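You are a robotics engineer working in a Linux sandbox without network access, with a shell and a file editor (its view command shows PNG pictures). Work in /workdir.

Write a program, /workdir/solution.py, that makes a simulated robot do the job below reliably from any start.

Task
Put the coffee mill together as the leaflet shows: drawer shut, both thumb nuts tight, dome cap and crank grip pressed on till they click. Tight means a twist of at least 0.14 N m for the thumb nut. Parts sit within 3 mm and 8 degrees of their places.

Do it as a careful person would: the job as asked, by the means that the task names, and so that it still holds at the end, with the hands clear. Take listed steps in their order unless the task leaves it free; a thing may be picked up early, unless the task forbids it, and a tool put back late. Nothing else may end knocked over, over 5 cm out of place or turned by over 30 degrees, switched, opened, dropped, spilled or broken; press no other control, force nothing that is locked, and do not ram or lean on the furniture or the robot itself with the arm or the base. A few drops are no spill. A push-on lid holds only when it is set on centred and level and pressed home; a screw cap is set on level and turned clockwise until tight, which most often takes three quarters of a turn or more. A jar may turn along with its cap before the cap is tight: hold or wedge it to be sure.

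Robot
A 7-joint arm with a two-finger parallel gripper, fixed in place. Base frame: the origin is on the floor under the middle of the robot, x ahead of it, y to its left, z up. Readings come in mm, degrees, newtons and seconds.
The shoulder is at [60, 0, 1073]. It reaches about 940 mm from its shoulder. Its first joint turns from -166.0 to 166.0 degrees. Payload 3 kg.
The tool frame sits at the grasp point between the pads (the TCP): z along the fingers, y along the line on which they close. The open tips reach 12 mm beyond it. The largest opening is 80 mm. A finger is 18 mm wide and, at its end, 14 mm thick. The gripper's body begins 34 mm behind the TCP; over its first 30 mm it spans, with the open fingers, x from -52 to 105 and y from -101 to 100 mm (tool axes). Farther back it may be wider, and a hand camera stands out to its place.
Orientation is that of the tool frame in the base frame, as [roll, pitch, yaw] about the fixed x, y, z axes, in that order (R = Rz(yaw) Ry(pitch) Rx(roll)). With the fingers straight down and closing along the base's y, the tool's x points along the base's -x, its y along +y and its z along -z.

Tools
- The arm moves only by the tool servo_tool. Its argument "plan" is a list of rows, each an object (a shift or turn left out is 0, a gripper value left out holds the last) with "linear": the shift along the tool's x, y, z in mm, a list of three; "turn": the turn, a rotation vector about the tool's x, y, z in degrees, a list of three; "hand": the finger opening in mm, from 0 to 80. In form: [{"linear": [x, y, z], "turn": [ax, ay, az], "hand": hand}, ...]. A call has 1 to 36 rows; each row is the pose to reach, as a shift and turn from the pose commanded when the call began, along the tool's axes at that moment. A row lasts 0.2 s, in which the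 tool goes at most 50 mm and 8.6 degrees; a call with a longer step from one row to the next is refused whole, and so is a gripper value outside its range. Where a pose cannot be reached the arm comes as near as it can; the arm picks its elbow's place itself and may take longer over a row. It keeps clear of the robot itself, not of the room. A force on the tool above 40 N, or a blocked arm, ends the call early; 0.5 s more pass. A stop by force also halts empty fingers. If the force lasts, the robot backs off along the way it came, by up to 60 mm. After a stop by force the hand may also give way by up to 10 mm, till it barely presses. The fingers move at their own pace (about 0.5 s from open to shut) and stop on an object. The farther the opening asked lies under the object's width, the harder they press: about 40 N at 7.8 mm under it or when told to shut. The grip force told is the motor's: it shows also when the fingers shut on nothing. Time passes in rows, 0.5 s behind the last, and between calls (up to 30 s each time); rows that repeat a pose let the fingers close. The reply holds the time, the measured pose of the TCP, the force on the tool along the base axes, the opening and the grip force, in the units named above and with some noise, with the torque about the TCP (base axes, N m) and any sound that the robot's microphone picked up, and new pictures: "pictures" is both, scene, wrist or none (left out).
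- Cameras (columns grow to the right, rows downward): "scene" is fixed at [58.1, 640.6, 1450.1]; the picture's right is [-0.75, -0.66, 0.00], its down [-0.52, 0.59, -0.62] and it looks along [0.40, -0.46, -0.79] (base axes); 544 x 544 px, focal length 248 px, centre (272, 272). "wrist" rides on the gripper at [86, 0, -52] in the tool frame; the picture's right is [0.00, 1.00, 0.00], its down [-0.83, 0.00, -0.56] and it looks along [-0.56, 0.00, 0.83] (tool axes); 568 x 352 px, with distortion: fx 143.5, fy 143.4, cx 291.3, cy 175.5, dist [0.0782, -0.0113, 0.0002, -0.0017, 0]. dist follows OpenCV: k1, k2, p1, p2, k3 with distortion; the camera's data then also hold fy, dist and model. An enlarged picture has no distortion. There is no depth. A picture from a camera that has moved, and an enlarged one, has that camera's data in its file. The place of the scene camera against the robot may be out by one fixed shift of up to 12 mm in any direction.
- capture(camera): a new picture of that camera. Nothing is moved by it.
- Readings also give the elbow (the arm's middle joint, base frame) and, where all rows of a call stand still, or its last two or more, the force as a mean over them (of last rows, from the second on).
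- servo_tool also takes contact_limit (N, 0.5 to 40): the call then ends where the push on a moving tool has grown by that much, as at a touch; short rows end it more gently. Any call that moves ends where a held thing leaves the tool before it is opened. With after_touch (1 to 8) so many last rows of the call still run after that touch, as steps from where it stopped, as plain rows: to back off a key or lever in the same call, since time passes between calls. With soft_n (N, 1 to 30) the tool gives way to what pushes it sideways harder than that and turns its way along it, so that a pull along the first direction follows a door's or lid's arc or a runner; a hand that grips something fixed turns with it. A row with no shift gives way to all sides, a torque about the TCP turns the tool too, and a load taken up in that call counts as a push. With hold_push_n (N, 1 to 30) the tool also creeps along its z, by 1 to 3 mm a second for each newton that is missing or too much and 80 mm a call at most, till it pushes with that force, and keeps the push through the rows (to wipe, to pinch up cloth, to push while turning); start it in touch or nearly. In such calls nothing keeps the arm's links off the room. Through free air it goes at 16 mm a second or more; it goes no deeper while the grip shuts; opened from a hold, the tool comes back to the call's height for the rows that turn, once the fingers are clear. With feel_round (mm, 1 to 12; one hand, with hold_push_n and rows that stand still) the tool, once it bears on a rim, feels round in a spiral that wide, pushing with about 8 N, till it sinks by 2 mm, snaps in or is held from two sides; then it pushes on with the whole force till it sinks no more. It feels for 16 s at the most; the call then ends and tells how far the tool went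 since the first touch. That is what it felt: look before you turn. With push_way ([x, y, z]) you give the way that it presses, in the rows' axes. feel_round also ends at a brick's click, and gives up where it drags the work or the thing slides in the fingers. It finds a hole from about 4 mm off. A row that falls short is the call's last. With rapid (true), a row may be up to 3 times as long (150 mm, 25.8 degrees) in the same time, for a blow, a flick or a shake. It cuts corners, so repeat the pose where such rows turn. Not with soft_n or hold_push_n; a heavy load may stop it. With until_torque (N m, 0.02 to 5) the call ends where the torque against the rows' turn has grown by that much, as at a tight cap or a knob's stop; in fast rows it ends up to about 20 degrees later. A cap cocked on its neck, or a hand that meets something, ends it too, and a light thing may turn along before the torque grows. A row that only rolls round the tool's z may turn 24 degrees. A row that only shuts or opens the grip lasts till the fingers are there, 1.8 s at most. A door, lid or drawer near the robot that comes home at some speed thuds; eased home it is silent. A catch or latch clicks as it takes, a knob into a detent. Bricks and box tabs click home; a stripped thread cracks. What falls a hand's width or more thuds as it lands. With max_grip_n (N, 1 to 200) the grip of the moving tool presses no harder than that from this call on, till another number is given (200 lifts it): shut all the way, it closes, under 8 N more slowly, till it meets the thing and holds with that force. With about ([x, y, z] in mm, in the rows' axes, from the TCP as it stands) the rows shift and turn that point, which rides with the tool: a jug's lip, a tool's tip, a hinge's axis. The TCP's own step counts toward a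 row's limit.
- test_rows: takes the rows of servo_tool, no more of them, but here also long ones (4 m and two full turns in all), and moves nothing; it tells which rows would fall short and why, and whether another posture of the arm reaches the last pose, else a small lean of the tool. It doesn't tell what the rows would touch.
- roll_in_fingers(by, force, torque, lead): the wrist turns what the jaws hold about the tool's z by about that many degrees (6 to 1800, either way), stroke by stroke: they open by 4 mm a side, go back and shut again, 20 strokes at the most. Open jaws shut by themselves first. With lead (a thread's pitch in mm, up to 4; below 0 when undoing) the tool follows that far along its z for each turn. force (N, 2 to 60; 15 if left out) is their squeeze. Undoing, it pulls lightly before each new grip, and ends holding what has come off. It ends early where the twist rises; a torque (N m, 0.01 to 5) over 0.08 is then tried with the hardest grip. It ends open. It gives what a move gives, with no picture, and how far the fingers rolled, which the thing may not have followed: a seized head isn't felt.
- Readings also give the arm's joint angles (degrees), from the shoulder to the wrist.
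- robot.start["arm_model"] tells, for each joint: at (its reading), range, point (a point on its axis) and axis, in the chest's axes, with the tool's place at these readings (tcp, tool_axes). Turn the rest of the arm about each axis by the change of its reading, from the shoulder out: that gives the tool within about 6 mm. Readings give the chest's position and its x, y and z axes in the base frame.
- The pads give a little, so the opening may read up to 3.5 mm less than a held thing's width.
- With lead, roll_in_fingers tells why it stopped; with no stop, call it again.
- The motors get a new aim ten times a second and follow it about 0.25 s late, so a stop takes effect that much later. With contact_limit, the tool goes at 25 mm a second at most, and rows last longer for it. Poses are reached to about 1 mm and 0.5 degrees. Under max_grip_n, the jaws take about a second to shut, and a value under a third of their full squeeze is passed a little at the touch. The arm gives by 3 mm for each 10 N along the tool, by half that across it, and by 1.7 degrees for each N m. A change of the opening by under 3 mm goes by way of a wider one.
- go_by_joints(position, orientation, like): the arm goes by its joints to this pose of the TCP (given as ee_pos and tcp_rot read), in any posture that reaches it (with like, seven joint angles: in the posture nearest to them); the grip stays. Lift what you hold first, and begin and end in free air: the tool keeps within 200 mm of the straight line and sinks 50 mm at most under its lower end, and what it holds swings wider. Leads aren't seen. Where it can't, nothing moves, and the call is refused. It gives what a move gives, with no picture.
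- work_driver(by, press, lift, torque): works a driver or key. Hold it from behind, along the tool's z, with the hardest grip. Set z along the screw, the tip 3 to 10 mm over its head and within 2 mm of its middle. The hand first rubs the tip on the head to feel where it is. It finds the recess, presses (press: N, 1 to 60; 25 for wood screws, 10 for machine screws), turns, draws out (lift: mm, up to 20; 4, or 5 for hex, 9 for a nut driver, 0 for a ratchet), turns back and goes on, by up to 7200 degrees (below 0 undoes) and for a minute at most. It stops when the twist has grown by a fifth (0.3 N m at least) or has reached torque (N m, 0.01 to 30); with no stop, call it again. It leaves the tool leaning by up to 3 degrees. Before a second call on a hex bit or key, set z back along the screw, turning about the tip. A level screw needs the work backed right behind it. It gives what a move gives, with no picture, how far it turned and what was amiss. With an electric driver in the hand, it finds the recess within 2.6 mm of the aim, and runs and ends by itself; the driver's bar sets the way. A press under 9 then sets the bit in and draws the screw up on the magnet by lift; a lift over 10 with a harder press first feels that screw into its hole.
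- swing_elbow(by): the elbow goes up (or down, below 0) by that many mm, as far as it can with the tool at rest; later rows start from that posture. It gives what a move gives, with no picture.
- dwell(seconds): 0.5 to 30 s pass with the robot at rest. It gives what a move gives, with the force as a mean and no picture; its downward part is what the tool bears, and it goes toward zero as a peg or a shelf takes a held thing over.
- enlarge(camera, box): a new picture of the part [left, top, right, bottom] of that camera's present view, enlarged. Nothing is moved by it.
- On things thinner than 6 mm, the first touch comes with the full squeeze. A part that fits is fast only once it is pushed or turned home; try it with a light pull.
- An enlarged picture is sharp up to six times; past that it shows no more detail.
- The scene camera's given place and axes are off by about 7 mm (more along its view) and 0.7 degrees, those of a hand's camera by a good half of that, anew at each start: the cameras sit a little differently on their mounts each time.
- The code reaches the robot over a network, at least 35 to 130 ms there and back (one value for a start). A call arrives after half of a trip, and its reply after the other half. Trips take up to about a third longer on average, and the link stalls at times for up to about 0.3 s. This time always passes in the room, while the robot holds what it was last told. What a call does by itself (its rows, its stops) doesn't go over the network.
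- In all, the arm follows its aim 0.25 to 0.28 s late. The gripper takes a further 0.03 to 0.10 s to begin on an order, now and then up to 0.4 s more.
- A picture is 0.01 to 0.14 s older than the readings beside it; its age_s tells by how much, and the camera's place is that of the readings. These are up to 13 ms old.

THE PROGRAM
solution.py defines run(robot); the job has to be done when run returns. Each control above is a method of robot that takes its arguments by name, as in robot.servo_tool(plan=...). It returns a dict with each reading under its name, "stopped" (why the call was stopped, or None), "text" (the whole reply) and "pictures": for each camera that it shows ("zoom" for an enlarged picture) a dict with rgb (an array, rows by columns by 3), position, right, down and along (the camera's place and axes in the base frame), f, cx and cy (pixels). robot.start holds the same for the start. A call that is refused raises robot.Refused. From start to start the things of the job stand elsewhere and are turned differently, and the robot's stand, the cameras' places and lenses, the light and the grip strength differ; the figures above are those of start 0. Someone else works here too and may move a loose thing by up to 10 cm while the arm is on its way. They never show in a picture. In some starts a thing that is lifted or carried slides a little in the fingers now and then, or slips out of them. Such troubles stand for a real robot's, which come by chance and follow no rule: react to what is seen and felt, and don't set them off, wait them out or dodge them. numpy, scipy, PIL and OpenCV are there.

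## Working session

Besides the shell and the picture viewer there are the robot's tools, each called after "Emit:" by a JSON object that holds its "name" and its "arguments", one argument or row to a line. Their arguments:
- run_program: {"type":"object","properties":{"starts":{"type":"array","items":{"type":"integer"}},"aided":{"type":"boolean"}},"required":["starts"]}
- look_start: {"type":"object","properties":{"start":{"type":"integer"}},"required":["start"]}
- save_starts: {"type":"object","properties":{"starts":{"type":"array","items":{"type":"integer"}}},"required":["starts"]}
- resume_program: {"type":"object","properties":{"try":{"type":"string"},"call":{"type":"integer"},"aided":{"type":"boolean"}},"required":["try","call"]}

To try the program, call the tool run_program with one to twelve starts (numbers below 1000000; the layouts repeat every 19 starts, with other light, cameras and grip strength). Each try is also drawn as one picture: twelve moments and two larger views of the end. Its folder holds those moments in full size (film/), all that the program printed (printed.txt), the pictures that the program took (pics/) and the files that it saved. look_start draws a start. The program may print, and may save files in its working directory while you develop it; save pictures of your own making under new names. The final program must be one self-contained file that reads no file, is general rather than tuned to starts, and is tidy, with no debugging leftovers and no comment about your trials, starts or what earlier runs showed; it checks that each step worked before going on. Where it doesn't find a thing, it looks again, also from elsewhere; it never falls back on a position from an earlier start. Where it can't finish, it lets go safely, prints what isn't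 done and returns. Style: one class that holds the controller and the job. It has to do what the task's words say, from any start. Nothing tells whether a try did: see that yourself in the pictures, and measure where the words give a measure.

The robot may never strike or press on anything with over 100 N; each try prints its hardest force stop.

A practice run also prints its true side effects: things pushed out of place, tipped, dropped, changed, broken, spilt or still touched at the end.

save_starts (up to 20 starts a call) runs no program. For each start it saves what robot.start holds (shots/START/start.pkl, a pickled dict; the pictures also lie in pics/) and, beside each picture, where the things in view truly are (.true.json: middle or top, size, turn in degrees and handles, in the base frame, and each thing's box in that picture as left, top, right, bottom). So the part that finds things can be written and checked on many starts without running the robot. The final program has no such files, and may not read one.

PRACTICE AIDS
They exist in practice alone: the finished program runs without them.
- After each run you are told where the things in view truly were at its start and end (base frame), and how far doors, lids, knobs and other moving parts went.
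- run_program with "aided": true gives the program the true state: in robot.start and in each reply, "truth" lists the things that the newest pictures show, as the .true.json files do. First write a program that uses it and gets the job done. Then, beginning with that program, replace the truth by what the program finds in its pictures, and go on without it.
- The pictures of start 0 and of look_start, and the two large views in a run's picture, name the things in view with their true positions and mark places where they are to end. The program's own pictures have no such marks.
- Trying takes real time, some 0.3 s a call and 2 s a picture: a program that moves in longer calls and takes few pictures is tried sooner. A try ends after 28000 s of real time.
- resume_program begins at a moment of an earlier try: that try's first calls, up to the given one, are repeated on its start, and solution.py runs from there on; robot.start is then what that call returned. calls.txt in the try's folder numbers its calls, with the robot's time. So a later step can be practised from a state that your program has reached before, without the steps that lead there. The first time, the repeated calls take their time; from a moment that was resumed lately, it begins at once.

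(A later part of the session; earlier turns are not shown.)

```bash
cd /workdir && cat src/m4_job.py
```

```text
    # ------------------------------------------------------------ handling

    def grip(self, plan):
        """Goes over a loose part, sees that it is still there, and shuts the fingers on it."""
        part, width = plan.part, HOLDS[plan.part.kind][0]
        hold = inverse(part.frame) @ plan.pick
        above = pose(max(40, cloud_of([part])[:, 2].max() - plan.pick[2, 3] + 30) * UP)
        self.unwind()
        self.set_fingers(plan.opening)
        self.travel(above @ plan.pick @ plan.offset)
        self.sight(part)
        self.move(above @ part.frame @ hold @ plan.offset)
        self.creep(part.frame @ hold @ plan.offset)
        if plan.offset[1, 3]:
            self.ease_fingers(width + 2)
            part.frame = part.frame @ hold @ plan.offset @ inverse(hold)
        self.sight(part, 3)
        self.move(part.frame @ hold)
        if (part.frame @ hold - self.tool)[2, 3] > 0.5:
            self.rise(1)
        self.set_fingers(0)
        if not width - 4 < self.reading["opening"] < width + 2:
            self.set_fingers(plan.opening)
            raise RuntimeError(f"the fingers missed the {name_of(part.kind)}")
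        miss = (inverse(self.tool) @ part.frame @ hold)[:3, 3]
        self.held, self.in_hand, self.sounds = part, pose(miss * (1, 0, 1)) @ inverse(hold), ""

    def pick_up(self, plan):
        self.grip(plan)
        self.move(moved(self.aim, 25 * UP), 5)
        self.check_hold()

    def let_go(self):
        part, self.held = self.held, None
        part.frame, part.hold = self.tool @ self.in_hand, inverse(self.in_hand)
        self.set_fingers(HOLDS[part.kind][0] + 8)
        return part

    def set_down(self, depth):
        """Lowers the held part till it bears, lets go and rises."""
        self.feel(moved(self.aim, -depth * UP), 8 if self.held.kind == "case" else 4, 1.5)
        self.let_go()
        self.rise(50)

    def set_aside(self, part, sites=None):
        """Puts a part down in the open, where it is out of the case's way and can be gripped afresh."""
        sites = sites or [self.part("case").frame]
        if not self.held:
            self.pick_up(self.plan_aside(part, sites))
        plan = self.plan_aside(part, sites)
        self.travel(moved(plan.place, 20 * UP))
        self.set_down(26)
        part.frame, part.slack = plan.seat, STANDING
        self.sight(part)

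    def site_case(self):
        """Turns and shifts the case to where the drawer can go in and the hand has room."""
        plan = self.plan_site()
        if plan:
            for part in plan.in_the_way:
                self.set_aside(part, plan.way[::8])
            self.grip(plan)
            way = [frame @ inverse(self.in_hand) for frame in plan.way]
            self.move(way[0], 3)
            require(self.follow(way), "the case met something")
            self.set_down((way[-1] - plan.place)[2, 3] + 3)
            plan.part.frame = plan.seat
            self.sight(plan.part)

    def pin_offset(self, step):
        """How far the tip of the crank's pin stands off the line over the grip's seat."""
        crank, spot = self.part("crank", fitted=True), apply(self.part("case").frame, step.seat[:3, 3] + step.entry)
        seen = make_part("crank", crank.frame, (1, 1, 0.05, 0.1, 0.1, 3))
        track(seen, [self.look_at(spot + 25 * CORNERS)], self.others(crank), 3)
        return (apply(seen.frame, (CRANK_THROW, 0, seen.body.high[2])) - spot) * (1, 1, 0)

    def advance(self, goal, way, force):
        """Feels its way to a pose, going on after a graze; tells how far short of it the tool stays."""
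        short = np.inf
        while True:
            free = self.feel(goal, force, 0.3 * force)
            before, short = short, (goal - self.tool)[:3, 3] @ way
            if free or short < 3 or before - short < 3:
                return short

    def insert(self, step, plan):
        """Brings the held part onto the mill till it bears; tells whether it went on."""
        case, force = self.part("case"), dict(drawer=3, grip=2).get(step.kind, 5)
        seat, out = inverse(case.frame) @ plan.seat, case.frame[:3, :3] @ unit(step.entry)
        entry = norm(step.entry) - DRAWER_LEFT_OUT * (step.kind == "drawer")

        def tool_at(distance, offset=0):
            return pose(out * distance + offset) @ case.frame @ seat @ inverse(self.in_hand)

        for peck in apply(pose(turn=turn_onto(UP, out)), PECKS):
            self.travel(tool_at(entry + 10, 30 * UP))
            self.sight_mill()
            if not self.check_hold():
                return False
            self.creep(tool_at(entry + 6), 8)
            if not self.check_hold():
                return False
            if step.kind != "drawer":
                self.sight_mill()
            offset = peck + (self.pin_offset(step) if step.kind == "grip" else 0)
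            self.move(tool_at(entry + 3, offset))
            short = self.advance(tool_at(-2, offset), -out, force) - 2
            self.note("short", step.kind, short, offset)
            if short - step.proud < min(4, 0.35 * (entry - step.proud)):
                return True
            self.move(tool_at(entry + 6, offset), 4)
        self.set_aside(self.held)
        return False

    def put_on(self, step):
        """Fetches a part for the step and leaves it on the mill; it is gripped anew where a grasp does not serve."""
        for turn in range(10):
            if step.kind == "drawer" and not self.held:
                self.site_case()
            plan = self.best_plan(step)
            if not plan or turn == 0 and self.strain(plan.place) > AWKWARD:
                self.set_aside(plan.part if plan else self.held or self.part(step.kind))
            elif not self.held:
                self.pick_up(plan)
            elif self.insert(step, plan):
                part = self.let_go()
                part.step = step
                self.rise(50)
                return part
        raise RuntimeError(f"the {name_of(step.kind)} does not go on")

    # ------------------------------------------------------------ fastening

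    def shut(self, drawer):
        """Pushes the drawer's front home with a finger on each side of the knob."""
        case = self.part("case")
        home, inward = drawer.step.seat @ pose((0, -18.5, 1)) @ drawer.hold, case.frame[:3, 1]
        start = pose((0, -DRAWER_LEFT_OUT - 12, 0)) @ home
        self.set_fingers(28)
        self.travel(moved(case.frame @ start, 40 * UP))
        self.creep(case.frame @ start)
        self.advance(moved(case.frame @ home, 3 * inward), inward, 3)
        self.note("shut", (case.frame @ home - self.tool)[:3, 3] @ inward)
        self.move(moved(self.aim, -8 * inward), 4)
        self.rise(70)

    def tighten(self, nut):
        """Runs a nut down in quick light strokes, then turns it slowly till it has twice borne the torque.

        Where the fingers slip first, less is asked, but still more than makes the nut tight."""
        case, step, torque, borne = self.part("case"), nut.step, NUT_TORQUE, 0
        width, height = HOLDS["nut"][0], HOLDS["nut"][1][0] + tip_depth(0)

        def next_stroke():
            headings = self.nut_stroke(step, case.frame, self.obstacles(self.others(nut)))
            require(len(headings) > 3, "there is no room to turn the thumb nut")
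            return hand_pose(nut.frame[:3, 3] + height * UP, headings[0]), headings[0] - headings[-1]

        nut.frame, nut.slack = case.frame @ step.seat, STANDING
        nut.turned = min(nut.turned, 360 * step.proud / THREAD_PITCH)
        self.set_fingers(width + 9)
        self.travel(moved(next_stroke()[0], 36 * UP))
        while borne < 2:
            to_go = step.proud - nut.turned / 360 * THREAD_PITCH
            require(to_go > -4, "the thumb nut does not get tight")
            nut.frame[2, 3] = (case.frame @ step.seat)[2, 3] + max(0, to_go)
            self.track_mill()
            self.sight(nut)
            start, span = next_stroke()
            self.creep(start)
            if to_go > 0.6:
                self.set_fingers(width - 3.5)
                self.twist(-span, 23)
            else:
                self.set_fingers(0)
                strain = np.mean([self.act("dwell", self.aim, seconds=0.5)["moment"][2] for _ in range(6)])
                self.twist(-span, 2.7, until_torque=float(max(0.1, torque - strain)))
            turned = wrap(heading_of(start) - heading_of(self.tool))
            nut.turned += turned
            if "torque" in str(self.reading["stopped"]):
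                borne = 2 if borne and turned < 36 else 1
            elif borne or to_go < -0.2:
                torque = max(torque - 0.02, LEAST_NUT_TORQUE)
            self.note("stroke", to_go, turned, borne, self.reading["moment"][2], self.reading["finger_force"])
            self.set_fingers(width + 9)
            require(self.twist(turned, 23), "the hand met something on its way")
        self.rise(40)

    def point(self, crank):
        """Swings the crank to the side that the leaflet shows, by nearly shutting the fingers astride its arm."""
        seat, obstacles = self.part("case").frame @ crank.step.seat @ CRANK_SAG, self.obstacles(self.others(crank))
        tools = [hand_pose(apply(seat, (36, 0, 11)), bearing(seat[:3, 0]) + turn) for turn in (0, 180)]
        costs = [self.strain(tool) + self.tightness(tool, 60, obstacles) for tool in tools]
        require(min(costs) < np.inf, "there is no room to swing the crank")
        self.set_fingers(60)
        self.travel(moved(tools[np.argmin(costs)], 50 * UP))
        self.creep(tools[np.argmin(costs)], 2)
        self.ease_fingers(14)
        self.set_fingers(30)
        self.rise(50)

    def press(self, part):
        """Presses on a part's top with the shut finger tips, by and by harder, till it clicks or is plainly home."""
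        spot = apply(self.part("case").frame @ part.step.seat, (part.body.high[2] + tip_depth(0) + 4) * UP)
        tool = self.poses_over(spot, heading_of(self.aim), 0, self.others(part))[0]
        self.set_fingers(0)
        self.travel(moved(tool, 15 * UP))
        self.feel(tool, 2, 1)
        rest = self.act("dwell", self.aim, seconds=1)["mean force"][2]
        for _ in range(35):
            self.follow([moved(self.aim, -0.4 * UP)] * 2)
            self.note("push", (self.tool - tool)[2, 3] + 4, self.reading["mean force"][2] - rest, self.sounds)
            if "snap" in self.sounds or self.reading["mean force"][2] - rest > PRESS_FORCE:
                break
        self.sounds = ""
        self.move(moved(self.aim, 10 * UP), 1.5)
        self.rise(30)

    def inspect(self, part):
        """Looks at a fitted part, from other sides if need be: it is home, turned, proud of its seat or unseen."""
        case, step, verdict = self.part("case"), part.step, "unseen"
        spot, heading = apply(case.frame, step.seat[:3, 3] + 0.6 * step.entry), heading_of(self.aim)
        spot[2] = cloud_of([case] + [other for other in self.parts if other.step])[:, 2].max() + 35
        slack = (step.sway / 2, step.sway / 2, 1.5, 1, 1, 4) if step.entry[2] else STANDING
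        out, span = case.frame[:3, :3] @ unit(step.entry), range(1 - step.sway, step.sway)
        shifts = apply(pose(turn=turn_onto(UP, out)), lattice(span, span, np.arange(-2, 25, 0.6)))
        self.set_fingers(80)
        for tool in self.poses_over(spot, heading if step.entry[2] else bearing(case.frame[:3, 1]), 80, self.parts)[:4]:
            self.travel(tool)
            self.sight_mill()
            seat = min(self.seats(step, case.frame), key=lambda seat: norm(turn_between(seat, part.frame)))
            seat = seat @ CRANK_SAG if part.kind == "crank" else seat
            guesses = [make_part(part.kind, moved(seat, turn=yaw * UP), slack)
                       for yaw in (range(-21, 22, 3) if part.kind == "crank" else [0])]
            views, others = [self.look_at(cloud_of(guesses))], self.others(part)
            seen = max(guesses, key=lambda guess: slide(guess, views, others, shifts))
            track(seen, views, others, 1)
            shift, turn = (seen.frame - seat)[:3, 3], turn_between(seat, seen.frame)
            self.note("inspect", step.kind, seen.score, case.frame[:3, :3].T @ shift, turn)
            if seen.score > SURE:
                placed = shift @ out < 2.5 and norm(np.cross(shift, out)) < step.sway + 1.5 and norm(turn[:2]) < 5
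                part.frame = moved(seat, turn=turn * UP) if placed else seen.frame
                verdict = "home" if placed and abs(turn[2]) < 4 else "turned" if placed else "proud"
                if placed:
                    break
        return verdict

    # ------------------------------------------------------------ the job

    def do_step(self, step):
        """Does what is left to do of one step of the leaflet, and checks it."""
        part = next((part for part in self.parts if part.step is step), None)
        if not part:
            if not self.part(step.kind):
                self.survey([step.kind])
            part = self.put_on(step)
        fasten = dict(drawer=self.shut, nut=self.tighten, cap=self.press, grip=self.press).get(part.kind)
        if fasten and (not part.home or part.kind == "cap"):
            fasten(part)
        verdict = self.inspect(part)
        if verdict == "turned" and part.kind == "crank":
            self.point(part)
            verdict = self.inspect(part)
        if verdict == "proud" and not fasten:
            part.step = None
        part.home = verdict == "home" and not (part.kind == "cap" and "pop" in self.sounds)
        require(part.home, f"the {name_of(part.kind)} does not sit as it should")

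    def recover(self):
        """Backs off from whatever went wrong, and looks the table over anew."""
        if self.held and self.held.kind == "case":
            self.set_down(50)
        if not self.held:
            self.set_fingers(self.reading["opening"] + 8)
        with suppress(RuntimeError):
            self.feel(moved(self.aim, 30 * UP), 15, 4)
        self.unwind()
        self.survey(["case"])

    def take_bearings(self):
        """Finds the table and the parts on it."""
        for camera in ("scene", "wrist", "wrist"):
            try:
                self.locate_table(camera)
                self.first_survey()
                if self.missing():
                    self.survey(["case"])
                return
            except (RuntimeError, self.robot.Refused) as trouble:
                print(f"Looking round: {trouble}.")
        raise RuntimeError("the work is not to be found")

    def persist(self, step):
        """Does a step, starting over from a fresh look after each trouble."""
        for attempt in range(ATTEMPTS):
            try:
                if attempt:
                    self.recover()
                return self.do_step(step)
            except (RuntimeError, self.robot.Refused) as trouble:
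                print(f"Fitting the {name_of(step.kind)}: {trouble}.")
        raise RuntimeError(f"{ATTEMPTS} attempts failed")

    def withdraw(self):
        """Leaves the hand empty and clear of the work."""
        with suppress(RuntimeError, self.robot.Refused):
            if self.held and self.held.kind != "case":
                self.set_aside(self.held)
        with suppress(RuntimeError, self.robot.Refused):
            if self.held:
                self.set_down(self.tool[2, 3] - self.table.frame[2, 3])
            self.set_fingers(self.reading["opening"] + 8)
            self.feel(moved(self.aim, 60 * UP), 15, 4)

    def build(self):
        """Follows the leaflet. The cap is pressed again at the end, since pressing the grip can lever it loose."""
        to_do = LEAFLET + [step for kind in ("crank", "cap", "drawer") for step in LEAFLET if step.kind == kind]
        try:
            self.take_bearings()
            while to_do:
                self.persist(to_do[0])
                to_do.pop(0)
            print("The coffee mill is put together.")
        except (RuntimeError, LookupError, self.robot.Refused) as trouble:
            print(f"Stopped: {trouble}. Not done: {', '.join(dict.fromkeys(name_of(step.kind) for step in to_do))}.")
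        finally:
            self.withdraw()


def run(robot):
    MillBuilder(robot).build()
```

```bash
cd /workdir && cat src/c_pictures.py src/d_fitting.py src/e_finding.py
```

```text
# ---------------------------------------------------------------- pictures

def camera_frame(picture):
    axes = np.array([picture["right"], picture["down"], picture["along"]]).T
    return pose(picture["position"], Rotation.from_matrix(axes).as_rotvec(degrees=True))


def tones_of(rgb):
    """The warmth, greenness and brightness of each pixel; burnt-out ones get a greenness of -1."""
    smooth = cv2.GaussianBlur(rgb.astype(np.float32), (0, 0), 1.2)
    tones = np.log(smooth + 6) @ np.float32([[1, -0.5, 1 / 3], [0, 1, 1 / 3], [-1, -0.5, 1 / 3]])
    tones[(smooth.min(-1) > 225) & (smooth.max(-1) > 250), 1] = -1
    return tones


def make_view(picture):
    """A picture with its camera, both as told and as corrected."""
    rgb = np.ascontiguousarray(picture["rgb"], np.uint8)
    return Record(rgb=rgb, tones=tones_of(rgb), told=camera_frame(picture), frame=camera_frame(picture),
                  focal=picture["f"], centre=np.array([picture["cx"], picture["cy"]]) - 0.5,
                  bend=picture.get("dist", (0, 0))[:2], size=np.array(rgb.shape[1::-1]), cover=[])


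def project(view, points):
    local = (points - view.frame[:3, 3]) @ view.frame[:3, :3]
    flat = local[..., :2] / np.maximum(local[..., 2:], 1e-3)
    if any(view.bend):
        square = (flat ** 2).sum(-1, keepdims=True).clip(max=5)
        flat = flat * (1 + view.bend[0] * square + view.bend[1] * square ** 2)
    return flat * view.focal + view.centre


def in_picture(view, pixels, margin=2):
    return ((pixels >= margin) & (pixels < view.size - 1 - margin)).all(-1)


def look_up(image, pixels):
    columns = np.clip(pixels[..., 0] + 0.5, 0, image.shape[1] - 1).astype(int)
    rows = np.clip(pixels[..., 1] + 0.5, 0, image.shape[0] - 1).astype(int)
    return image[rows, columns]


def table_tone(views, share=0.04):
    """The tone of the table top, which is the greenest thing that fills this share of the views."""
    tones = np.concatenate([view.tones[::4, ::4].reshape(-1, 3) for view in views])
    green = tones[:, 1] - 0.35 * np.abs(tones[:, 0])
    tone = np.median(tones[green > np.quantile(green, 1 - share)], 0)
    for _ in range(5):
        tone = np.median(tones[is_table(tones - tone)], 0)
    return tone


def is_table(tones):
    """Which tones, taken against the table's, are those of the table in light or shade."""
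    return (np.abs(tones[..., 0]) < 0.14) & (tones[..., 1] > -0.045) & (tones[..., 1] < 0.08)


def bare(views, tone, points):
    """In how many views the table shows through each point, and how many hold that point at all."""
    green, seen = np.zeros((2,) + points.shape[:-1], int)
    for view in views:
        pixels = project(view, points)
        inside = in_picture(view, pixels)
        green[inside] += is_table(look_up(view.tones, pixels[inside]) - tone)
        seen += inside
    return green, seen


def largest_patch(mask):
    labels, _ = ndimage.label(mask)
    return mask & (labels == 1 + np.bincount(labels.ravel(), minlength=2)[1:].argmax())


def find_table(views, tone, height):
    """The table's frame (y points at the wall behind it) and its extent in that frame, or None."""
    span = np.arange(-1200, 1200, 6)
    points = lattice(span, span, [height])
    green = (bare(views, tone, points)[0] > 0) & (norm(points[:, :2], axis=1) < 1200)
    green = ndimage.binary_opening(green.reshape(len(span), -1), iterations=2)
    points = points[(green & largest_patch(ndimage.binary_dilation(green, iterations=4))).ravel()]
    if len(points) < 2000:
        return None
    ways = revolve(1.0, 0.0, np.radians(np.arange(0, 180, 0.25)))
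    way = ways[np.argmin([np.ptp(np.quantile(points @ way, (0.003, 0.997))) for way in ways])]
    frame = pose((0, 0, height), (0, 0, bearing(way * np.mean(points @ way)) - 90))
    low, high = np.quantile(apply(inverse(frame), points)[:, :2], (0.001, 0.999), axis=0)
    if low[1] < 200 or not 400 < high[1] - low[1] < 620:
        return None
    return Record(frame=frame, low=np.maximum(low, -600), high=np.minimum(high, (750, 1200)))


# ---------------------------------------------------------------- fitting shapes to edges

FREE = (3, 3, 3, 6, 6, 6)
STANDING = (5, 5, 0.2, 0.02, 0.02, 6)
FIXED = (1e-4,) * 6


def make_part(kind, frame, slack=STANDING):
    """A shape at a pose; the slack tells how far each shift and turn of that pose may be out."""
    return Record(kind=kind, body=SHAPES[kind], frame=frame, slack=slack, score=0.0,
                  step=None, hold=None, turned=0, home=False)


def middle_of(part):
    return apply(part.frame, part.body.middle)


def cloud_of(parts):
    return np.concatenate([np.zeros((0, 3))] + [apply(part.frame, part.body.cloud) for part in parts])


def shows(view, point, radius):
    ahead = (point - view.frame[:3, 3]) @ view.frame[:3, 2]
    if ahead < radius + 20:
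        return norm(point - view.frame[:3, 3]) < radius + 100
    return in_picture(view, project(view, point), -radius * view.focal / ahead)


def in_sight(view, points, others):
    """Which points lie in the picture and behind neither the fingers nor other parts."""
    seen = in_picture(view, project(view, points), 4)
    for other in [*others, *view.cover]:
        if seen.any():
            back = inverse(other.frame)
            seen[seen] = ~hidden(other.body, apply(back, points[seen]), apply(back, view.frame[:3, 3]))
    return seen


def edges_in_sight(view, part, others):
    """Points on the part's visible edges, and the way that each edge runs in the picture."""
    rows = outline(part.body, apply(inverse(part.frame), view.frame[:3, 3])) @ part.frame[:3, :3].T
    points = rows[:, 0] + part.frame[:3, 3]
    seen = in_sight(view, points, [other for other in others if other is not part])
    return points[seen], unit(project(view, points[seen] + 0.1 * rows[seen, 1]) - project(view, points[seen]))


def match_edges(view, part, others, reach):
    """Picture edges across each of the part's edge points, and how part and camera move these."""
    points, along = edges_in_sight(view, part, others)
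    if len(points) < 6:
        return None
    across = along[:, ::-1] * [1, -1]
    local = apply(inverse(view.frame), points)
    scale = view.focal / np.median(local[:, 2])
    run = np.arange(-int(reach * scale) - 4, int(reach * scale) + 5)
    pixels = project(view, points)[:, None] + run[:, None] * across[:, None]
    lanes = np.float32([cv2.remap(view.rgb, np.float32(pixels + lane * along[:, None]), None, cv2.INTER_LINEAR,
                                  borderMode=cv2.BORDER_REPLICATE) for lane in range(-2, 3)])
    slope = norm(ndimage.gaussian_filter1d(lanes.mean(0), 0.9, axis=1, order=1), axis=-1)
    skew = norm(ndimage.gaussian_filter1d(lanes[3:].mean(0) - lanes[:2].mean(0), 0.9, axis=1), axis=-1) / 3
    before, at, after = slope[:, :-2], slope[:, 1:-1], slope[:, 2:]
    peak = (at > before) & (at >= after) & (at > 2 * skew[:, 1:-1]) & (at > 1.5)
    fraction = (before - after) / np.minimum(2 * (before - 2 * at + after), -1e-6)
    pull = np.c_[across, -(across * local[:, :2]).sum(1) / local[:, 2]] * view.focal / local[:, 2:]
    pull_outside = pull @ view.frame[:3, :3].T
    return Record(offsets=run[1:-1] + np.where(peak, fraction, 0), weights=peak * at ** 2 / (at ** 2 + 36), scale=scale,
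                  by_part=np.c_[pull_outside, np.radians(np.cross(points - middle_of(part), pull_outside))],
                  by_camera=-np.c_[pull, np.radians(np.cross(local, pull))])


def best_matches(match, shifts, blur):
    """For each edge point, once shifted: the offset and weight of the likeliest edge, and their spread."""
    spread = max(blur * match.scale, 0.7)
    weights = match.weights * np.exp(-0.5 * ((match.offsets - shifts[:, None]) / spread) ** 2)
    best = np.arange(len(weights)), weights.argmax(1)
    return match.offsets[best], weights[best], spread


def nudge(part, change):
    """Shifts a part and turns it about its middle."""
    middle = pose(part.body.middle)
    part.frame = moved(part.frame @ middle, change[:3], change[3:]) @ inverse(middle)


def fit(sightings, blurs, others=(), camera_slack=FIXED):
    """Moves parts, and the camera on its mount, till the outlines lie on edges in the parts' views.

    Each sighting is a part and its views. The blurs, in mm, tell how far off an edge may be in each round."""
    stiffness = 1 / np.concatenate([part.slack for part, _ in sightings] + [camera_slack]) ** 2
    gone = np.zeros(len(stiffness))
    for blur in blurs:
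        matches = [(np.r_[6 * index:6 * index + 6, -6:0], match_edges(view, part, others, 2.5 * blur))
                   for index, (part, views) in enumerate(sightings)
                   for view in views if shows(view, middle_of(part), part.body.radius)]
        change = np.zeros(len(gone))
        for _ in range(5):
            matrix, vector = np.diag(stiffness), -stiffness * gone
            for columns, match in matches:
                if match:
                    slopes = np.c_[match.by_part, match.by_camera]
                    offsets, weights, spread = best_matches(match, slopes @ change[columns], blur)
                    weighted = slopes.T * weights / (3 * spread) ** 2
                    matrix[np.ix_(columns, columns)] += weighted @ slopes
                    vector[columns] += weighted @ offsets
            change = np.linalg.solve(matrix, vector)
        gone += change
        for (part, _), share in zip(sightings, change.reshape(-1, 6)):
            nudge(part, share)
        for view in {id(view): view for _, views in sightings for view in views}.values():
            view.frame = view.frame @ pose(change[-6:-3], change[-3:])


def edge_score(part, views, others):
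    """The share of the part's visible outline that lies on edges in the views."""
    matches = [match_edges(view, part, others, 1) for view in views if shows(view, middle_of(part), part.body.radius)]
    weights = [best_matches(match, np.zeros(1), 0.35)[1] for match in matches if match]
    return sum(map(np.sum, weights)) / (sum(map(len, weights)) + 10)


def slide(part, views, others, changes):
    """Gives the part the best of many small changes of pose; tells how well its outline then fits."""
    changes = np.pad(changes, ((0, 0), (0, 6 - changes.shape[1])))
    reach = norm(changes[:, :3], axis=1).max() + np.radians(np.abs(changes[:, 3:]).max()) * part.body.radius
    totals, count = np.zeros(len(changes)), 10
    for view in views:
        match = shows(view, middle_of(part), part.body.radius) and match_edges(view, part, others, reach)
        if match:
            near = ndimage.maximum_filter1d(match.weights, 2 * int(0.6 * match.scale) + 1)
            near = ndimage.maximum_filter1d(ndimage.gaussian_filter1d(near, 0.4 * match.scale), 3)
            near -= near.mean(1, keepdims=True)
            columns = np.clip(changes @ match.by_part.T + near.shape[1] / 2, 0, near.shape[1] - 1).astype(int)
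            totals += near[np.arange(len(near)), columns].sum(1)
            count += len(near)
    nudge(part, changes[(totals - 1e-3 * norm(changes, axis=1)).argmax()])
    return totals.max() / count


# ---------------------------------------------------------------- finding parts

# Ranges of warmth, greenness and brightness, taken against the table top in the same light.
COLOURS = dict(
    walnut=((0.40, -0.18, -1.9), (0.90, -0.07, -0.25)),
    brass=((0.45, -0.018, -1.7), (1.90, 0.30, 0.80)),
    beech=((0.33, -0.085, -1.5), (0.85, -0.015, 0.50)),
    iron=((-0.10, -0.16, -3.0), (0.15, -0.04, -0.10)),
    steel=((-0.08, -0.15, -0.7), (0.35, -0.04, 0.90)),
    nylon=((0.00, -0.12, -0.8), (0.32, -0.035, 0.90)),
    nickel=((0.08, -0.12, -0.9), (0.45, -0.035, 0.20)),
)
CELL = 5
LIKELY, SURE = 0.26, 0.36


def has_colour(tones, colour):
    low, high = COLOURS[colour]
    burnt_out = (tones[..., 1] < -0.9) & (colour in ("beech", "steel", "nylon"))
    return ((tones > low) & (tones < high)).all(-1) | burnt_out


def colour_votes(part, views, others, tone, only=None):
    """For each sighting of a point on the part's faces, whether it has the part's colour."""
    body, votes = part.body, [np.zeros(0, bool)]
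    mirrors_table = (body.colours == "steel") & (body.skin[:, 1] @ part.frame[2, :3] < 0.5)
    chosen = np.flatnonzero(body.colours == only if only else (body.colours != "any") & ~mirrors_table)
    chosen = chosen[::1 + len(chosen) // 500]
    for view in views:
        if shows(view, middle_of(part), body.radius):
            rays = unit(apply(inverse(part.frame), view.frame[:3, 3]) - body.skin[chosen, 0])
            facing = chosen[(rays * body.skin[chosen, 1]).sum(1) > 0.25]
            points = apply(part.frame, body.skin[facing, 0])
            seen = in_sight(view, points, [part, *others])
            tones, colours = look_up(view.tones, project(view, points[seen])) - tone, body.colours[facing[seen]]
            votes += [has_colour(tones[colours == colour], colour) for colour in set(colours)]
    return np.concatenate(votes)


def rate(part, views, others, tone):
    """How well the views bear the part out, by its edges and its colour."""
    votes = colour_votes(part, views, others, tone)
    part.score = edge_score(part, views, others) * min(1, votes.sum() / (len(votes) + 3) / 0.6)
    return part.score


def colour_space(views, tone, frame, low, high):
    """For each colour and each cell of a block of space, the share of the views that show it there."""
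    axes = [np.arange(start, end, CELL) for start, end in zip(low, high)]
    points = apply(frame, lattice(*axes))
    counts = np.zeros((len(points), 8), np.uint8)
    for view in views:
        flags = [has_colour(view.tones[::2, ::2] - tone, colour) for colour in COLOURS]
        pixels = project(view, points)
        inside = in_picture(view, pixels)
        counts[inside] += look_up(np.dstack(flags + [np.ones_like(flags[0])]), pixels[inside] / 2)
    shares = (counts[:, :-1] / (counts[:, -1:] + np.float32(2))).T.reshape(-1, *map(len, axes))
    return Record(shares=dict(zip(COLOURS, shares)), frame=frame @ pose(low))


def colour_guesses(kind, space, tips, levels):
    """Poses at which the part would cover cells of its colour, the likeliest first.

    The part is tipped in each given way, turned all round and set on each level."""
    body, guesses = SHAPES[kind], []
    shares = space.shares[body.solids[0].colour]
    too_wide = int(min((body.high - body.low)[:2]) / CELL) + 3
    too_long = int(2 * body.radius / CELL) + 6
    filled = ndimage.grey_closing(shares, (3, 3, 1))
    shares = shares - 0.9 * np.max([ndimage.grey_opening(filled, size)
                                    for size in ((too_wide, too_wide, 1), (too_long, 1, 1), (1, too_long, 1))], 0)
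    shares -= 0.6 * ndimage.uniform_filter(shares, (int(3 * body.radius / CELL),) * 2 + (1,))
    rim = int(body.radius / CELL) + 1
    padded = np.pad(shares, ((rim, rim), (rim, rim), (0, 0))).transpose(2, 0, 1).copy()
    for tip, level in product(tips, levels):
        skin = body.skin[body.colours == body.solids[0].colour]
        skin = apply(tip, skin[skin[:, 1] @ tip[2, :3] > -0.3, 0] - body.middle)
        skin = skin[np.linspace(0, len(skin) - 1, 97).astype(int)]
        height = level - apply(tip, body.skin[:, 0] - body.middle)[:, 2].min()
        even = body.round and abs(tip[2, 2]) > 0.99
        turns = [pose(turn=(0, 0, yaw)) for yaw in steps(0, 360, 360 if even else np.degrees(CELL / body.radius))]
        scores = np.zeros((len(turns),) + shares.shape[:2], np.float32)
        for score, turn in zip(scores, turns):
            for x, y, z in np.rint((apply(turn, skin) + height * UP) / CELL + (rim, rim, 0)).astype(int):
                score += padded[min(z, len(padded) - 1), x:x + score.shape[0], y:y + score.shape[1]] / len(skin)
        peaks = (scores == ndimage.maximum_filter(scores, 3, mode="wrap")) & (scores > 0.02)
        for turn, x, y in np.argwhere(peaks)[np.argsort(-scores[peaks])[:100]]:
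            frame = space.frame @ pose((x * CELL, y * CELL, height)) @ turns[turn] @ tip @ pose(-body.middle)
            guesses.append((scores[turn, x, y], frame))
    return [frame for _, frame in sorted(guesses, key=lambda guess: -guess[0])]


def overlaps(part, others):
    """Whether a good share of the part would lie inside one of the others."""
    points = apply(part.frame, part.body.skin[::3, 0] - 1.5 * part.body.skin[::3, 1])
    return any((depth_in(other.body.solids, apply(inverse(other.frame), points)) > 0).mean() > 0.25 for other in others
               if norm(middle_of(other) - middle_of(part)) < other.body.radius + part.body.radius)


def borne(kind, guesses, floor, others):
    """Those of the guessed poses at which the part's foot is on the table or over another part."""
    for frame in guesses:
        points = apply(frame, SHAPES[kind].cloud)
        foot = points[points[:, 2] < points[:, 2].min() + 1].mean(0)
        if foot[2] < floor + 2 or any((np.abs(apply(inverse(other.frame), foot) - other.body.middle)
                                       < other.body.high - other.body.middle)[:2].all() for other in others):
            yield frame


def best_fits(kind, guesses, tries, slack, views, others, tone):
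    """Tries guessed poses against the edges in the views; gives the fitted parts, the best first."""
    parts = []
    for part in (make_part(kind, frame, slack) for frame in guesses):
        alike = sum(norm(middle_of(part) - middle_of(other)) < 0.6 * part.body.radius for other in parts)
        if alike < max(4, tries // 8) and not overlaps(part, others):
            parts.append(part)
        if len(parts) == tries:
            break
    span = np.arange(-6, 6.1, 1.2)
    changes = lattice(span, span, (0,) if slack == STANDING else (-3, -1.5, 0, 1.5, 3), [0], [0],
                      (0,) if SHAPES[kind].round else (-3, -1.5, 0, 1.5, 3))
    parts = sorted(parts, key=lambda part: -slide(part, views, others, changes))[:6]
    for part in parts:
        fit([(part, views)], (1.5, 1, 0.6, 0.4), others)
        rate(part, views, others, tone)
    return sorted((part for part in parts if not overlaps(part, others)), key=lambda part: -part.score)


def best_turned(part, views, others, tone):
    """Tells apart the quarter turns of a part that cover nearly the same space."""
    twins = [make_part(part.kind, part.frame, part.slack) for _ in range(4 if part.kind in ("case", "hopper") else 2)]
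    for index, twin in enumerate(twins):
        nudge(twin, np.r_[0, 0, 0, part.frame[:3, 2] * index * 360 / len(twins)])
        fit([(twin, views)], (2, 1, 0.6, 0.4), others)
        rate(twin, views, others, tone)
    if part.kind == "case":
        return max(twins, key=lambda twin: (colour_votes(twin, views, others, tone, "brass") - 0.25).sum())
    return max(twins, key=lambda twin: twin.score)


def resting_tips(kind):
    """The ways other than upright in which a part can lie on a flat top or lean on an edge."""
    body = SHAPES[kind]
    ways = unit(lattice(*[np.arange(-12, 13)] * 3))
    ways = thin(ways[norm(ways, axis=1) > 0], 0.06)
    if body.round:
        ways = revolve(1.0, 0.0, np.radians(np.arange(-90, 91, 2)))[:, [0, 2, 1]]
    heights = ((body.skin[:, 0].mean(0) - body.cloud) @ ways.T).max(0)
    stable = [way for way, height in zip(ways, heights) if way[2] < 0.9 and height <= heights[ways @ way > 0.99].min()]
    tips = [pose(turn=turn_onto(way, UP) if way[2] > -0.999 else (0, 180, 0)) for way in stable]
    return tips + [pose(turn=(0, lean, 0)) for lean in range(15, 80 if kind == "spindle" else 40, 12) if body.round]


def search(kind, space, views, others, tone):
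    """The best fit of a kind of part: upright if that is borne out well, else in any resting pose."""
    tops, floor = dict(block=14, hopper=4, drawer=4, case=80), space.frame[2, 3]
    levels = {0} | {round(other.frame[2, 3] - floor + tops[other.kind]) for other in others if other.kind in tops}
    small = SHAPES[kind].round
    guesses = colour_guesses(kind, space, [np.eye(4)], [5] if kind == "spindle" else levels if small else [0])
    fits = best_fits(kind, borne(kind, guesses, floor, others), 50 if small else 16, STANDING, views, others, tone)
    if fits and not small:
        fits = [best_turned(fits[0], views, others, tone)]
    if not (fits and fits[0].score > SURE) and kind not in ("case", "block"):
        guesses = colour_guesses(kind, space, [np.eye(4)] + resting_tips(kind), levels)
        fits += best_fits(kind, borne(kind, guesses, floor, others), 120 if small else 60, FREE, views, others, tone)
    return max(fits, key=lambda part: part.score, default=None)


def track(part, views, others, reach=6):
    """Refits a part near its last pose; if the views do not bear that out, it keeps that pose."""
    before, span = part.frame, np.linspace(-reach, reach, 13)
    slide(part, views, others, lattice(span, span))
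    fit([(part, views)], (1.2, 0.7, 0.4, 0.25), others)
    part.score = edge_score(part, views, others)
    if part.score < LIKELY:
        part.frame = before
    return part.score >= LIKELY


def find_pads(view, tool):
    """Where the view shows the dark pads of the shut fingers, between their pale backs."""
    pads, shifts = make_part("pads", tool, (3, 3, 3, 0.01, 0.01, 0.01)), lattice(*[range(-14, 15)] * 3)
    pale, dark = (look_up(view.tones, project(view, apply(tool, lattice([8.7], (-y, y), (-4, 2, 7))) + shifts[:, None]))
                  for y in (10.5, 6.5))
    contrast = pale[..., 2].min(1) - dark[..., 2].max(1)
    slide(pads, [view], [], shifts[contrast >= contrast.max() - 0.3])
    slide(pads, [view], [], shifts / 7)
    fit([(pads, [view])], (1, 0.6, 0.3))
    return pads.frame


def clutter_heights(views, tone, table, parts):
    """Cells of the table top, and how high whatever else stands there may be; leaflets lean on the wall."""
    axes = [np.arange(low, high, CELL) for low, high in zip(table.low, table.high)]
    cells = apply(table.frame, lattice(*axes, [0])).reshape(*map(len, axes), 3)
    taken = ndimage.median_filter(bare(views, tone, cells)[0] == 0, 5)
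    if parts:
        taken &= KDTree(cloud_of(parts)[:, :2]).query(cells[..., :2])[0] > 12
    taken = ndimage.binary_dilation(ndimage.binary_opening(taken, np.ones((4, 4))))
    by_wall = axes[1] > table.high[1] - 140
    heights = 150.0 * taken
    heights[:, by_wall] = np.minimum(2.8 * CELL * np.cumsum(taken[:, by_wall], 1), 305)
    return cells, heights
```

```bash
cd /workdir && cat src/g_hand.py dev/h_log.py dev/h_a.py dev/h_drop.py dev/build.py dev/dr.py dev/lib.py
```

```text
# ---------------------------------------------------------------- the hand

DOWN = pose(turn=(0, 180, 0))


def hand_pose(position, heading, lean=0):
    """Fingers down with the camera looking along the heading; a lean tips the fingers that way."""
    return pose(position, (0, 0, heading)) @ pose(turn=(0, -lean, 0)) @ DOWN


def heading_of(tools):
    """How far tools are turned about the upright, whatever their lean."""
    axes = tools @ DOWN
    return np.degrees(np.arctan2(axes[..., 1, 0] - axes[..., 0, 1], axes[..., 0, 0] + axes[..., 1, 1]))


# Boxes in the tool's frame as x, y and z spans, with the gap that each is to keep.
FINGER_BOXES = [(-9.5, 9.5, 0, 14, -8, 12, 1.5), (-10, 10, 0, 21, -17, -8, 2), (-11, 11, 8, 27, -37, -17, 2)]
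BODY_BOXES = [(-21, 21, -102, 102, -55, -34, 3), (-30, 30, -102, 102, -100, -55, 3), (-53, -20, -20, 20, -90, -44, 3),
              (76, 106, -16, 16, -82, -50, 6), (20, 90, -8, 8, -110, -68, 4), (-48, 48, -130, 108, -155, -100, 6),
              (-60, 60, -60, 60, -290, -155, 8)]
CORNERS = lattice((-1, 1), (-1, 1), (-1, 1))
UPPER_ARM, FOREARM, FOREARM_SET, WRIST_OFFSET, HAND_LENGTH = 326.6, 392.8, np.radians(12.1), 88, 207
ARM_LENGTH, ARM_RADIUS = 713, 72


@cache
def hand_boxes(opening):
    """Middles, half sizes and gaps of the hand's boxes; the two finger tips come first."""
    rows = np.array([row for row in FINGER_BOXES for _ in range(2)] + BODY_BOXES, float)
    middles, halves = (rows[:, 1:6:2] + rows[:, :6:2]) / 2, (rows[:, 1:6:2] - rows[:, :6:2]) / 2
    middles[:6, 1] = (middles[:6, 1] + opening / 2) * ([1, -1] * 3)
    return middles, halves, rows[:, 6]


def box_distances(points, middles, halves):
    """For each box, the distance of the nearest point."""
    outside = np.maximum(np.abs(np.ascontiguousarray(points.T) - middles[..., None]) - halves[..., None], 0)
    return np.sqrt(np.einsum("bkn,bkn->bn", outside, outside).min(1, initial=1e4))


def tip_depth(pitch):
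    """How far under the grasp point the finger tips end when the hand is pitched."""
    return 12 * abs(np.cos(np.radians(pitch))) + 9.5 * abs(np.sin(np.radians(pitch)))


@cache
def holds_on(kind, fine):
    """Tool poses, in a part's frame, that grip it across its width; the fine set has shallow and off-centre ones."""
    spots = [(*revolve(offset, 0, np.radians(spin))[:2], spin)
             for spin in range(0, 360, 5 if fine else 15) for offset in ((0, -4, 4) if fine else (0,))]
    if kind == "drawer":
        spots = [(0, -31, 90), (0, -31, -90)]
    if kind == "case":
        spots = [(*revolve(39.7, 0, np.radians(side))[:2], side + spin)
                 for side in range(0, 360, 90) for spin in (-90, 90)]
    floors = [floor + rise for floor in HOLDS[kind][1] for rise in ((0, 2.5) if fine and kind != "cap" else (0,))]
    return np.array([hand_pose((x, y, floor + tip_depth(pitch)), spin, pitch)
                     for (x, y, spin), floor, pitch in product(spots, floors, range(-180, 180, 6))])


def grasps(part, fine):
    """Tool poses from which the part can be gripped as it lies, with the tips clear of its support."""
    tools = part.frame @ pose(turn=bearing(part.frame[2, :3]) * part.body.round * UP) @ holds_on(part.kind, fine)
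    tools = tools[(tools[:, 2, 2] < -0.65) & (np.abs(tools[:, 2, 1]) < 0.45)]
    middles, halves, _ = hand_boxes(HOLDS[part.kind][0] + 12)
    tips = (middles[:2, None] + CORNERS * halves[0]).reshape(-1, 3) @ tools[:, 2, :3].T + tools[:, 2, 3]
    rises = np.maximum(0, cloud_of([part])[:, 2].min() + 1 - tips.min(0))
    tools[:, 2, 3] += rises
    return tools[rises < 9]


def gap_round(body, frame, obstacles):
    """The distance from the box round a body to the nearest obstacle."""
    local = apply(inverse(frame), obstacles)
    return box_distances(local, body.middle[None], (body.high - body.low) / 2)[0]


def in_drawer_way(points):
    """Which points, given in the case's frame, lie where the drawer has to pass."""
    return (np.abs(points - (0, -125, 60)) < (34, 62, 45)).all(1)


import pickle,time,traceback,os
np.set_printoptions(precision=2,suppress=True,linewidth=220)
LOG=open('log.txt','w',buffering=1)
TN={'coffee mill case':'case','burr ring':'ring','mill spindle':'spindle','bean hopper':'hopper','spindle sleeve':'sleeve','setting wheel':'wheel','mill crank':'crank','mill drawer':'drawer','thumb nut':'nut','dome cap':'cap','crank grip':'grip','parts block':'block'}
def note(*a): print(*[f'{x:.2f}' if isinstance(x,float) else x for x in a],file=LOG)
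MillBuilder.note=staticmethod(note)
class Proxy:
    def __init__(s,robot,n=0): s.r=robot; s.n=n; s.start=robot.start; s.Refused=robot.Refused; s.truth=[]
    def __getattr__(s,k):
        def call(**kw):
            r=getattr(s.r,k)(**kw); s.n+=1
            if r.get('truth'): s.truth=r['truth']
            LAST.n,LAST.truth=s.n,s.truth
            if k not in('enlarge','capture','test_rows'):
                note(' ',s.n,k,len(kw.get('plan',())),{a:b for a,b in kw.items() if a not in('plan','position','orientation','like')} or '',r['clock'],r['ee_pos'],'F',r['ft_force'],'M',r['moment'][2],'o',r['opening'],'q',*np.rint(r['joint angles']).astype(int),str(r['stopped'] or '').replace('the force on the tool changed by as much as was asked','TOUCH').replace('stopped in ','')[:200],'HEARD '+str(r['heard']) if r.get('heard') else '')
            elif r.get('heard'): note(' ',s.n,k,'HEARD',r['heard'])
            return r
        return call
LAST=Record(n=0,truth=[],view=None)
def keep(tag,v,**k):
    v=dict(vars(v)); v.pop('tones'); v['rgb']=cv2.imencode('.png',v['rgb'])[1]; v['cover']=[(o.kind,o.frame) for o in v['cover']]
    pickle.dump(dict(tag=tag,n=LAST.n,view=v,truth=LAST.truth,**k),open('looks.pkl','ab'))
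def watch():
    zm=MillBuilder.zoom
    def zoom(b,*a): LAST.view=zm(b,*a); return LAST.view
    MillBuilder.zoom=zoom
    g=globals(); tr=g['track']
    def track(part,views,others,*a):
        f=part.frame; ok=tr(part,views,others,*a)
        if len(views)==1: keep('track',views[0],kind=part.kind,before=f,after=part.frame,slack=part.slack,others=[(o.kind,o.frame) for o in others],score=part.score)
        note('   track',LAST.n,part.kind,len(views),ok,float(part.score),(part.frame-f)[:3,3],turn_between(f,part.frame)); return ok
    g['track']=track
    ch=MillBuilder.check_hold
    def check_hold(b,*a):
        f=b.in_hand; r=ch(b,*a); p=b.load()[0]; keep('hold',LAST.view,kind=p.kind,before=f,after=b.in_hand,tool=b.tool)
        t=[x for x in b.robot.truth if TN.get(x['name'])==p.kind and 'centre' in x]; t=min(t,key=lambda x:norm(middle_of(p)-x['centre'])) if t else None
        note('   hold',b.robot.n,p.kind,float(b.held.score),(b.in_hand-f)[:3,3],turn_between(f,b.in_hand),*(['true-est',t['centre']-middle_of(p),'tilt',t.get('tilt'),float(tilt(p.frame))] if t else [])); return r
    MillBuilder.check_hold=check_hold
def save_state(b,tag):
    d={k:v for k,v in vars(b).items() if k not in('robot','parts','held','reading')}
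    d['parts']=[{k:(LEAFLET.index(v) if False else [i for i,s in enumerate(LEAFLET) if s is v][0] if k=='step' and v else v) for k,v in vars(p).items() if k!='body'} for p in b.parts]
    d['held']=[i for i,p in enumerate(b.parts) if p is b.held]; d['n']=b.robot.n
    pickle.dump(d,open(f'state_{b.robot.n}.pkl','wb')); note('STATE',b.robot.n,tag)
def load_state(robot,path):
    d=pickle.load(open(path,'rb')); b=MillBuilder.__new__(MillBuilder); vars(b).update(d); b.robot=Proxy(robot,d['n'])
    b.parts=[Record(**p,body=SHAPES[p['kind']]) for p in d['parts']]
    for p in b.parts: vars(p).setdefault('turned',0); p.step=None if p.step is None else LEAFLET[p.step]
    b.held=b.parts[d['held'][0]] if d['held'] else None; b.reading=b.robot.dwell(seconds=.5); b.aim=d.get('aim',b.tool); return b
def run(robot):
    watch(); b=MillBuilder(Proxy(robot)); ds=MillBuilder.do_step; ts=MillBuilder.take_stock
    def do_step(b,step):
        save_state(b,step.kind)
        try: return ds(b,step)
        except Exception as e: note('TROUBLE',b.robot.n,step.kind,repr(e),' < '.join(f.name for f in traceback.extract_tb(e.__traceback__)[:1:-1])); raise
    def take_stock(b,views):
        ts(b,views); note('STOCK',b.robot.n,*[f'{p.kind[:3]} {p.score:.2f}'+(f'/t{tilt(p.frame):.0f}' if tilt(p.frame)>5 else '') for p in b.parts if not p.step],'MISSING' if b.missing() else '',*b.missing())
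        if len(b.shunned)+len(b.missing()) or any(tilt(p.frame)>45 for p in b.parts):
            pickle.dump([{**{k:x for k,x in vars(v).items() if k!='tones'},'rgb':cv2.imencode('.png',v.rgb)[1],'cover':[(o.kind,o.frame) for o in v.cover]} for v in views],open(f'views_{b.robot.n}.pkl','wb')); save_state(b,'stock')
    MillBuilder.do_step=do_step; MillBuilder.take_stock=take_stock
    try: b.build()
    except Exception as e: note(traceback.format_exc()); print(repr(e))
    b.robot.capture(camera='wrist'); note('END',[(TN[t['name']],t['centre'],t['yaw'],t['tilt']) for t in b.robot.truth if t['name'] in TN])
def run(robot):
    watch(); b=MillBuilder(Proxy(robot)); rng=np.random.default_rng(int(abs(robot.start['ee_pos'][0])*10))
    b.locate_table('wrist'); note('TABLE',b.table.low,b.table.high); b.first_survey(); save_state(b,'before')
    for p in sorted(b.parts,key=lambda p:['hopper','crank','cap','nut','grip','wheel','sleeve','ring','spindle','case','block','drawer'].index(p.kind))[1:-3]:
        try:
            pl=b.plan(p,[p.frame],b.obstacles(b.others(p)),fine=False)
            if not pl: continue
            b.grip(pl); b.move(moved(b.aim,25*UP),5); h=120; way=unit((b.shoulder-p.frame[:3,3])*(1,1,0))*(rng.uniform(0,40) if norm(p.frame[:2,3])>560 else 0)
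            b.travel(hand_pose(b.aim[:3,3]+h*UP+way,bearing(b.aim[:3,3]-b.shoulder)+rng.uniform(-30,30),rng.uniform(30,50) if p.kind not in('spindle','grip') else rng.uniform(-20,20))); way=way*0; path=b.line(b.aim,moved(b.aim,way),30); rows=b.rows(path+path[-1:]*2)
            for r in rows: r['hand']=min(80,HOLDS[p.kind][0]+5)
            b.held=None; b.act('servo_tool',plan=rows); note('DROP',p.kind,h+25,middle_of(p)); b.rise(40)
        except Exception as e: note('TROUBLE',p.kind,repr(e)); b.held=None; b.set_fingers(80); b.rise(60)
    views=[]; b.set_fingers(80); b.unwind(); T=[]
    for st in STATIONS: b.travel(b.station(*st)); views+=b.look_round(); b.robot.capture(camera='wrist'); T+=b.robot.truth
    pickle.dump([{**{k:x for k,x in vars(v).items() if k!='tones'},'rgb':cv2.imencode('.png',v.rgb)[1],'cover':[(o.kind,o.frame) for o in v.cover]} for v in views],open('views_0.pkl','wb')); pickle.dump(T,open('truth.pkl','wb'))
import glob,sys
def source(): return ''.join(open(f).read() for f in sorted(glob.glob('/workdir/src/*.py')))
if __name__=='__main__':
    s=source()
    if not sys.argv[1:]: s=''.join(l for l in s.splitlines(True) if 'self.note(' not in l)
    for h in sys.argv[1:]: s+='\n\n'+open(f'/workdir/dev/{h}.py').read()
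    compile(s,'solution.py','exec'); open('/workdir/solution.py','w').write(s); print(len(s.splitlines()),'lines')
import sys,re; sys.path.insert(0,'/workdir/dev')
from lib import *
def dropped(r):
    if r.startswith('031'):
        n=int(re.findall(r'state_(\d+)',glob.glob(f'/workdir/runs/{r}/state_*')[0])[0]); return runstate(r,n),runviews(r,0)
    r,n=r.split(':'); return runstate(r,n),runviews(r,n)
if __name__=='__main__':
  for r in sys.argv[1:]:
    b,V=dropped(r); old=list(b.parts); t0=time.time(); b.take_stock(V); print(r,round(time.time()-t0),'s missing',b.missing())
    for p in b.parts:
        if not any(p is q for q in old):
            t0=time.time(); step=next(s for s in LEAFLET if s.kind==p.kind); pl=tilt(p.frame)>5 and b.best_plan(step)
            print('  ',p.kind,f'{p.score:.2f}',middle_of(p),round(tilt(p.frame)),pl and (round(pl.cost),round(tilt(pl.pick@DOWN)),round(tilt(pl.place@DOWN))),end=' ')
            if tilt(p.frame)>5:
                try: pl=b.plan_aside(p,[b.part('case').frame]); print('aside',round(pl.cost),round(tilt(pl.pick@DOWN)),round(tilt(pl.place@DOWN)),'tilt',round(tilt(pl.seat)),end=' ')
                except RuntimeError as e: print(e,end=' ')
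            print(round(time.time()-t0),'s')
import glob,pickle,sys,json,time
sys.path.insert(0,'/workdir/dev')
import build; open("/tmp/sol.py","w").write(build.source()); exec(compile(build.source(),"/tmp/sol.py","exec"))
np.set_printoptions(precision=2,suppress=True,linewidth=200)
NAMES={'coffee mill case':'case','burr ring':'ring','mill spindle':'spindle','bean hopper':'hopper','spindle sleeve':'sleeve','setting wheel':'wheel','mill crank':'crank','mill drawer':'drawer','thumb nut':'nut','dome cap':'cap','crank grip':'grip','parts block':'block'}
def sheet(ims,cols,path='/tmp/a.png',scale=1):
    h=max(i.shape[0] for i in ims); w=max(i.shape[1] for i in ims); rows=-(-len(ims)//cols); S=np.zeros((rows*h,cols*w,3),np.uint8)
    for k,i in enumerate(ims): S[k//cols*h:k//cols*h+i.shape[0],k%cols*w:k%cols*w+i.shape[1]]=i
    if scale!=1: S=cv2.resize(S,None,fx=scale,fy=scale,interpolation=cv2.INTER_AREA)
    cv2.imwrite(path,S[...,::-1])
def toolof(r): return pose(r['ee_pos'],Rotation.from_euler('xyz',r['tcp_rot'],degrees=True).as_rotvec(degrees=True))
def survey(s):
    D=pickle.load(open(sorted(glob.glob(f'/workdir/runs/*_start{s}/survey.pkl'))[-1],'rb')); V=[]
    for e in D['log']:
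        v=make_view(e['pic']); v.rep=e['rep']; v.station=e['station']; v.opening=v.rep['opening']; V.append(v)
    return V,D['truth'],D['start']
def truepart(t):
    k=NAMES[t['name']]; T=pose(t['centre'][:2]+[t['foot_top_z'][0]],[0,0,t['yaw']])
    if k=='crank': T=T@pose((-37.5,0,0))
    p=make_part(k,T); p.truth=t; return p
def trueparts(T):
    out=[]
    for t in T:
        if t['name'] in NAMES and not any(p.truth['name']==t['name'] and norm(np.subtract(p.truth['centre'],t['centre']))<6 for p in out): out.append(truepart(t))
    return out
def draw(v,parts,sc=1,others=()):
    im=cv2.resize(v.rgb,None,fx=sc,fy=sc,interpolation=cv2.INTER_CUBIC)
    for p in parts:
        if not shows(v,middle_of(p),p.body.radius): continue
        for u in (project(v,edges_in_sight(v,p,others)[0])+.5)*sc-.5: cv2.circle(im,(int(u[0]*16),int(u[1]*16)),8,(255,0,255),-1,cv2.LINE_8,4)
    return im
def calibrated(s):
    V,T,st=survey(s); c,L=pickle.load(open('/workdir/dev/cal.pkl','rb'))[s]
    for v in V: v.frame=v.told@c
    return V,[make_part(k,f) for k,f in L],st
def crops(V,p,n=8,size=150,mm=None,over=True,others=()):
    out=[]
    for v in V:
        u=project(v,middle_of(p))
        if shows(v,middle_of(p),0):
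            h=(mm or 1.5*p.body.radius)*pixels_per_mm(v,middle_of(p)); k=size/2/h; M=np.array([[k,0,size/2-k*u[0]],[0,k,size/2-k*u[1]]]); im=cv2.warpAffine(v.rgb,M,(size,size),flags=cv2.INTER_CUBIC)
            if over:
                for q in project(v,edges_in_sight(v,p,others)[0])*k+M[:,2]:
                    if 0<=q.min() and q.max()<size-1: im[int(q[1]+.5),int(q[0]+.5)]=(255,0,255)
            out.append(im[::-1,::-1])
    return (out+[np.zeros((size,size,3),np.uint8)]*n)[:n]
def pixels_per_mm(view, point): return view.focal / max((point - view.frame[:3, 3]) @ view.frame[:3, 2], 1)

def runview(run,n):
    import os
    F=sorted(glob.glob(f'/workdir/runs/{run}/pics/*zoom.png'),key=lambda f:int(os.path.basename(f).split('_')[0]))
    C=[int(l.split()[0]) for l in open(f'/workdir/runs/{run}/calls.txt') if 'enlarge' in l]; f=dict(zip(C[::-1],F[::-1]))[n]
    j=json.load(open(f[:-3]+'json')); j['rgb']=cv2.imread(f)[...,::-1]; return make_view(j)

def looks(run):
    out={}
    with open(f'/workdir/runs/{run}/looks.pkl','rb') as f:
        while True:
            try: d=pickle.load(f)
            except EOFError: return out
            v=Record(**d['view']); v.rgb=cv2.imdecode(v.rgb,1); v.cover=[make_part(*c) for c in v.cover]; d['view']=v; d['others']=[make_part(*c) for c in d.get('others',[])]; out[d['n']]=Record(**d)

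def fk(am,q):
    P=np.array(am['point']+[am['tcp']])+[0,0,1073]; A=np.array(am['axis']); R=np.array(am['tool_axes']).T
    for i in range(7):
        r=Rotation.from_rotvec(unit(A[i])*(q[i]-am['at'][i]),degrees=True).as_matrix(); P[i:]=(P[i:]-P[i])@r.T+P[i]; A[i:]=A[i:]@r.T; R=r@R
    return P,A,pose(P[7],Rotation.from_matrix(R).as_rotvec(degrees=True))

def runviews(run,n):
    out=[]
    for d in pickle.load(open(f'/workdir/runs/{run}/views_{n}.pkl','rb')):
        v=Record(**d); v.rgb=cv2.imdecode(v.rgb,1); v.cover=[make_part(*c) for c in v.cover]
        v.tones=tones_of(v.rgb); out.append(v)
    return out
def runstate(run,n):
    d=pickle.load(open(f'/workdir/runs/{run}/state_{n}.pkl','rb')); b=MillBuilder.__new__(MillBuilder); vars(b).update(d)
    b.parts=[Record(**p,body=SHAPES[p['kind']]) for p in d['parts']]
    for p in b.parts: p.step=None if p.step is None else LEAFLET[p.step]
    b.held=b.parts[d['held'][0]] if d['held'] else None; b.note=lambda *a:None
    b.reading=dict(opening=80,ee_pos=b.aim[:3,3],tcp_rot=Rotation.from_matrix(b.aim[:3,:3]).as_euler('xyz',degrees=True)); return b
```

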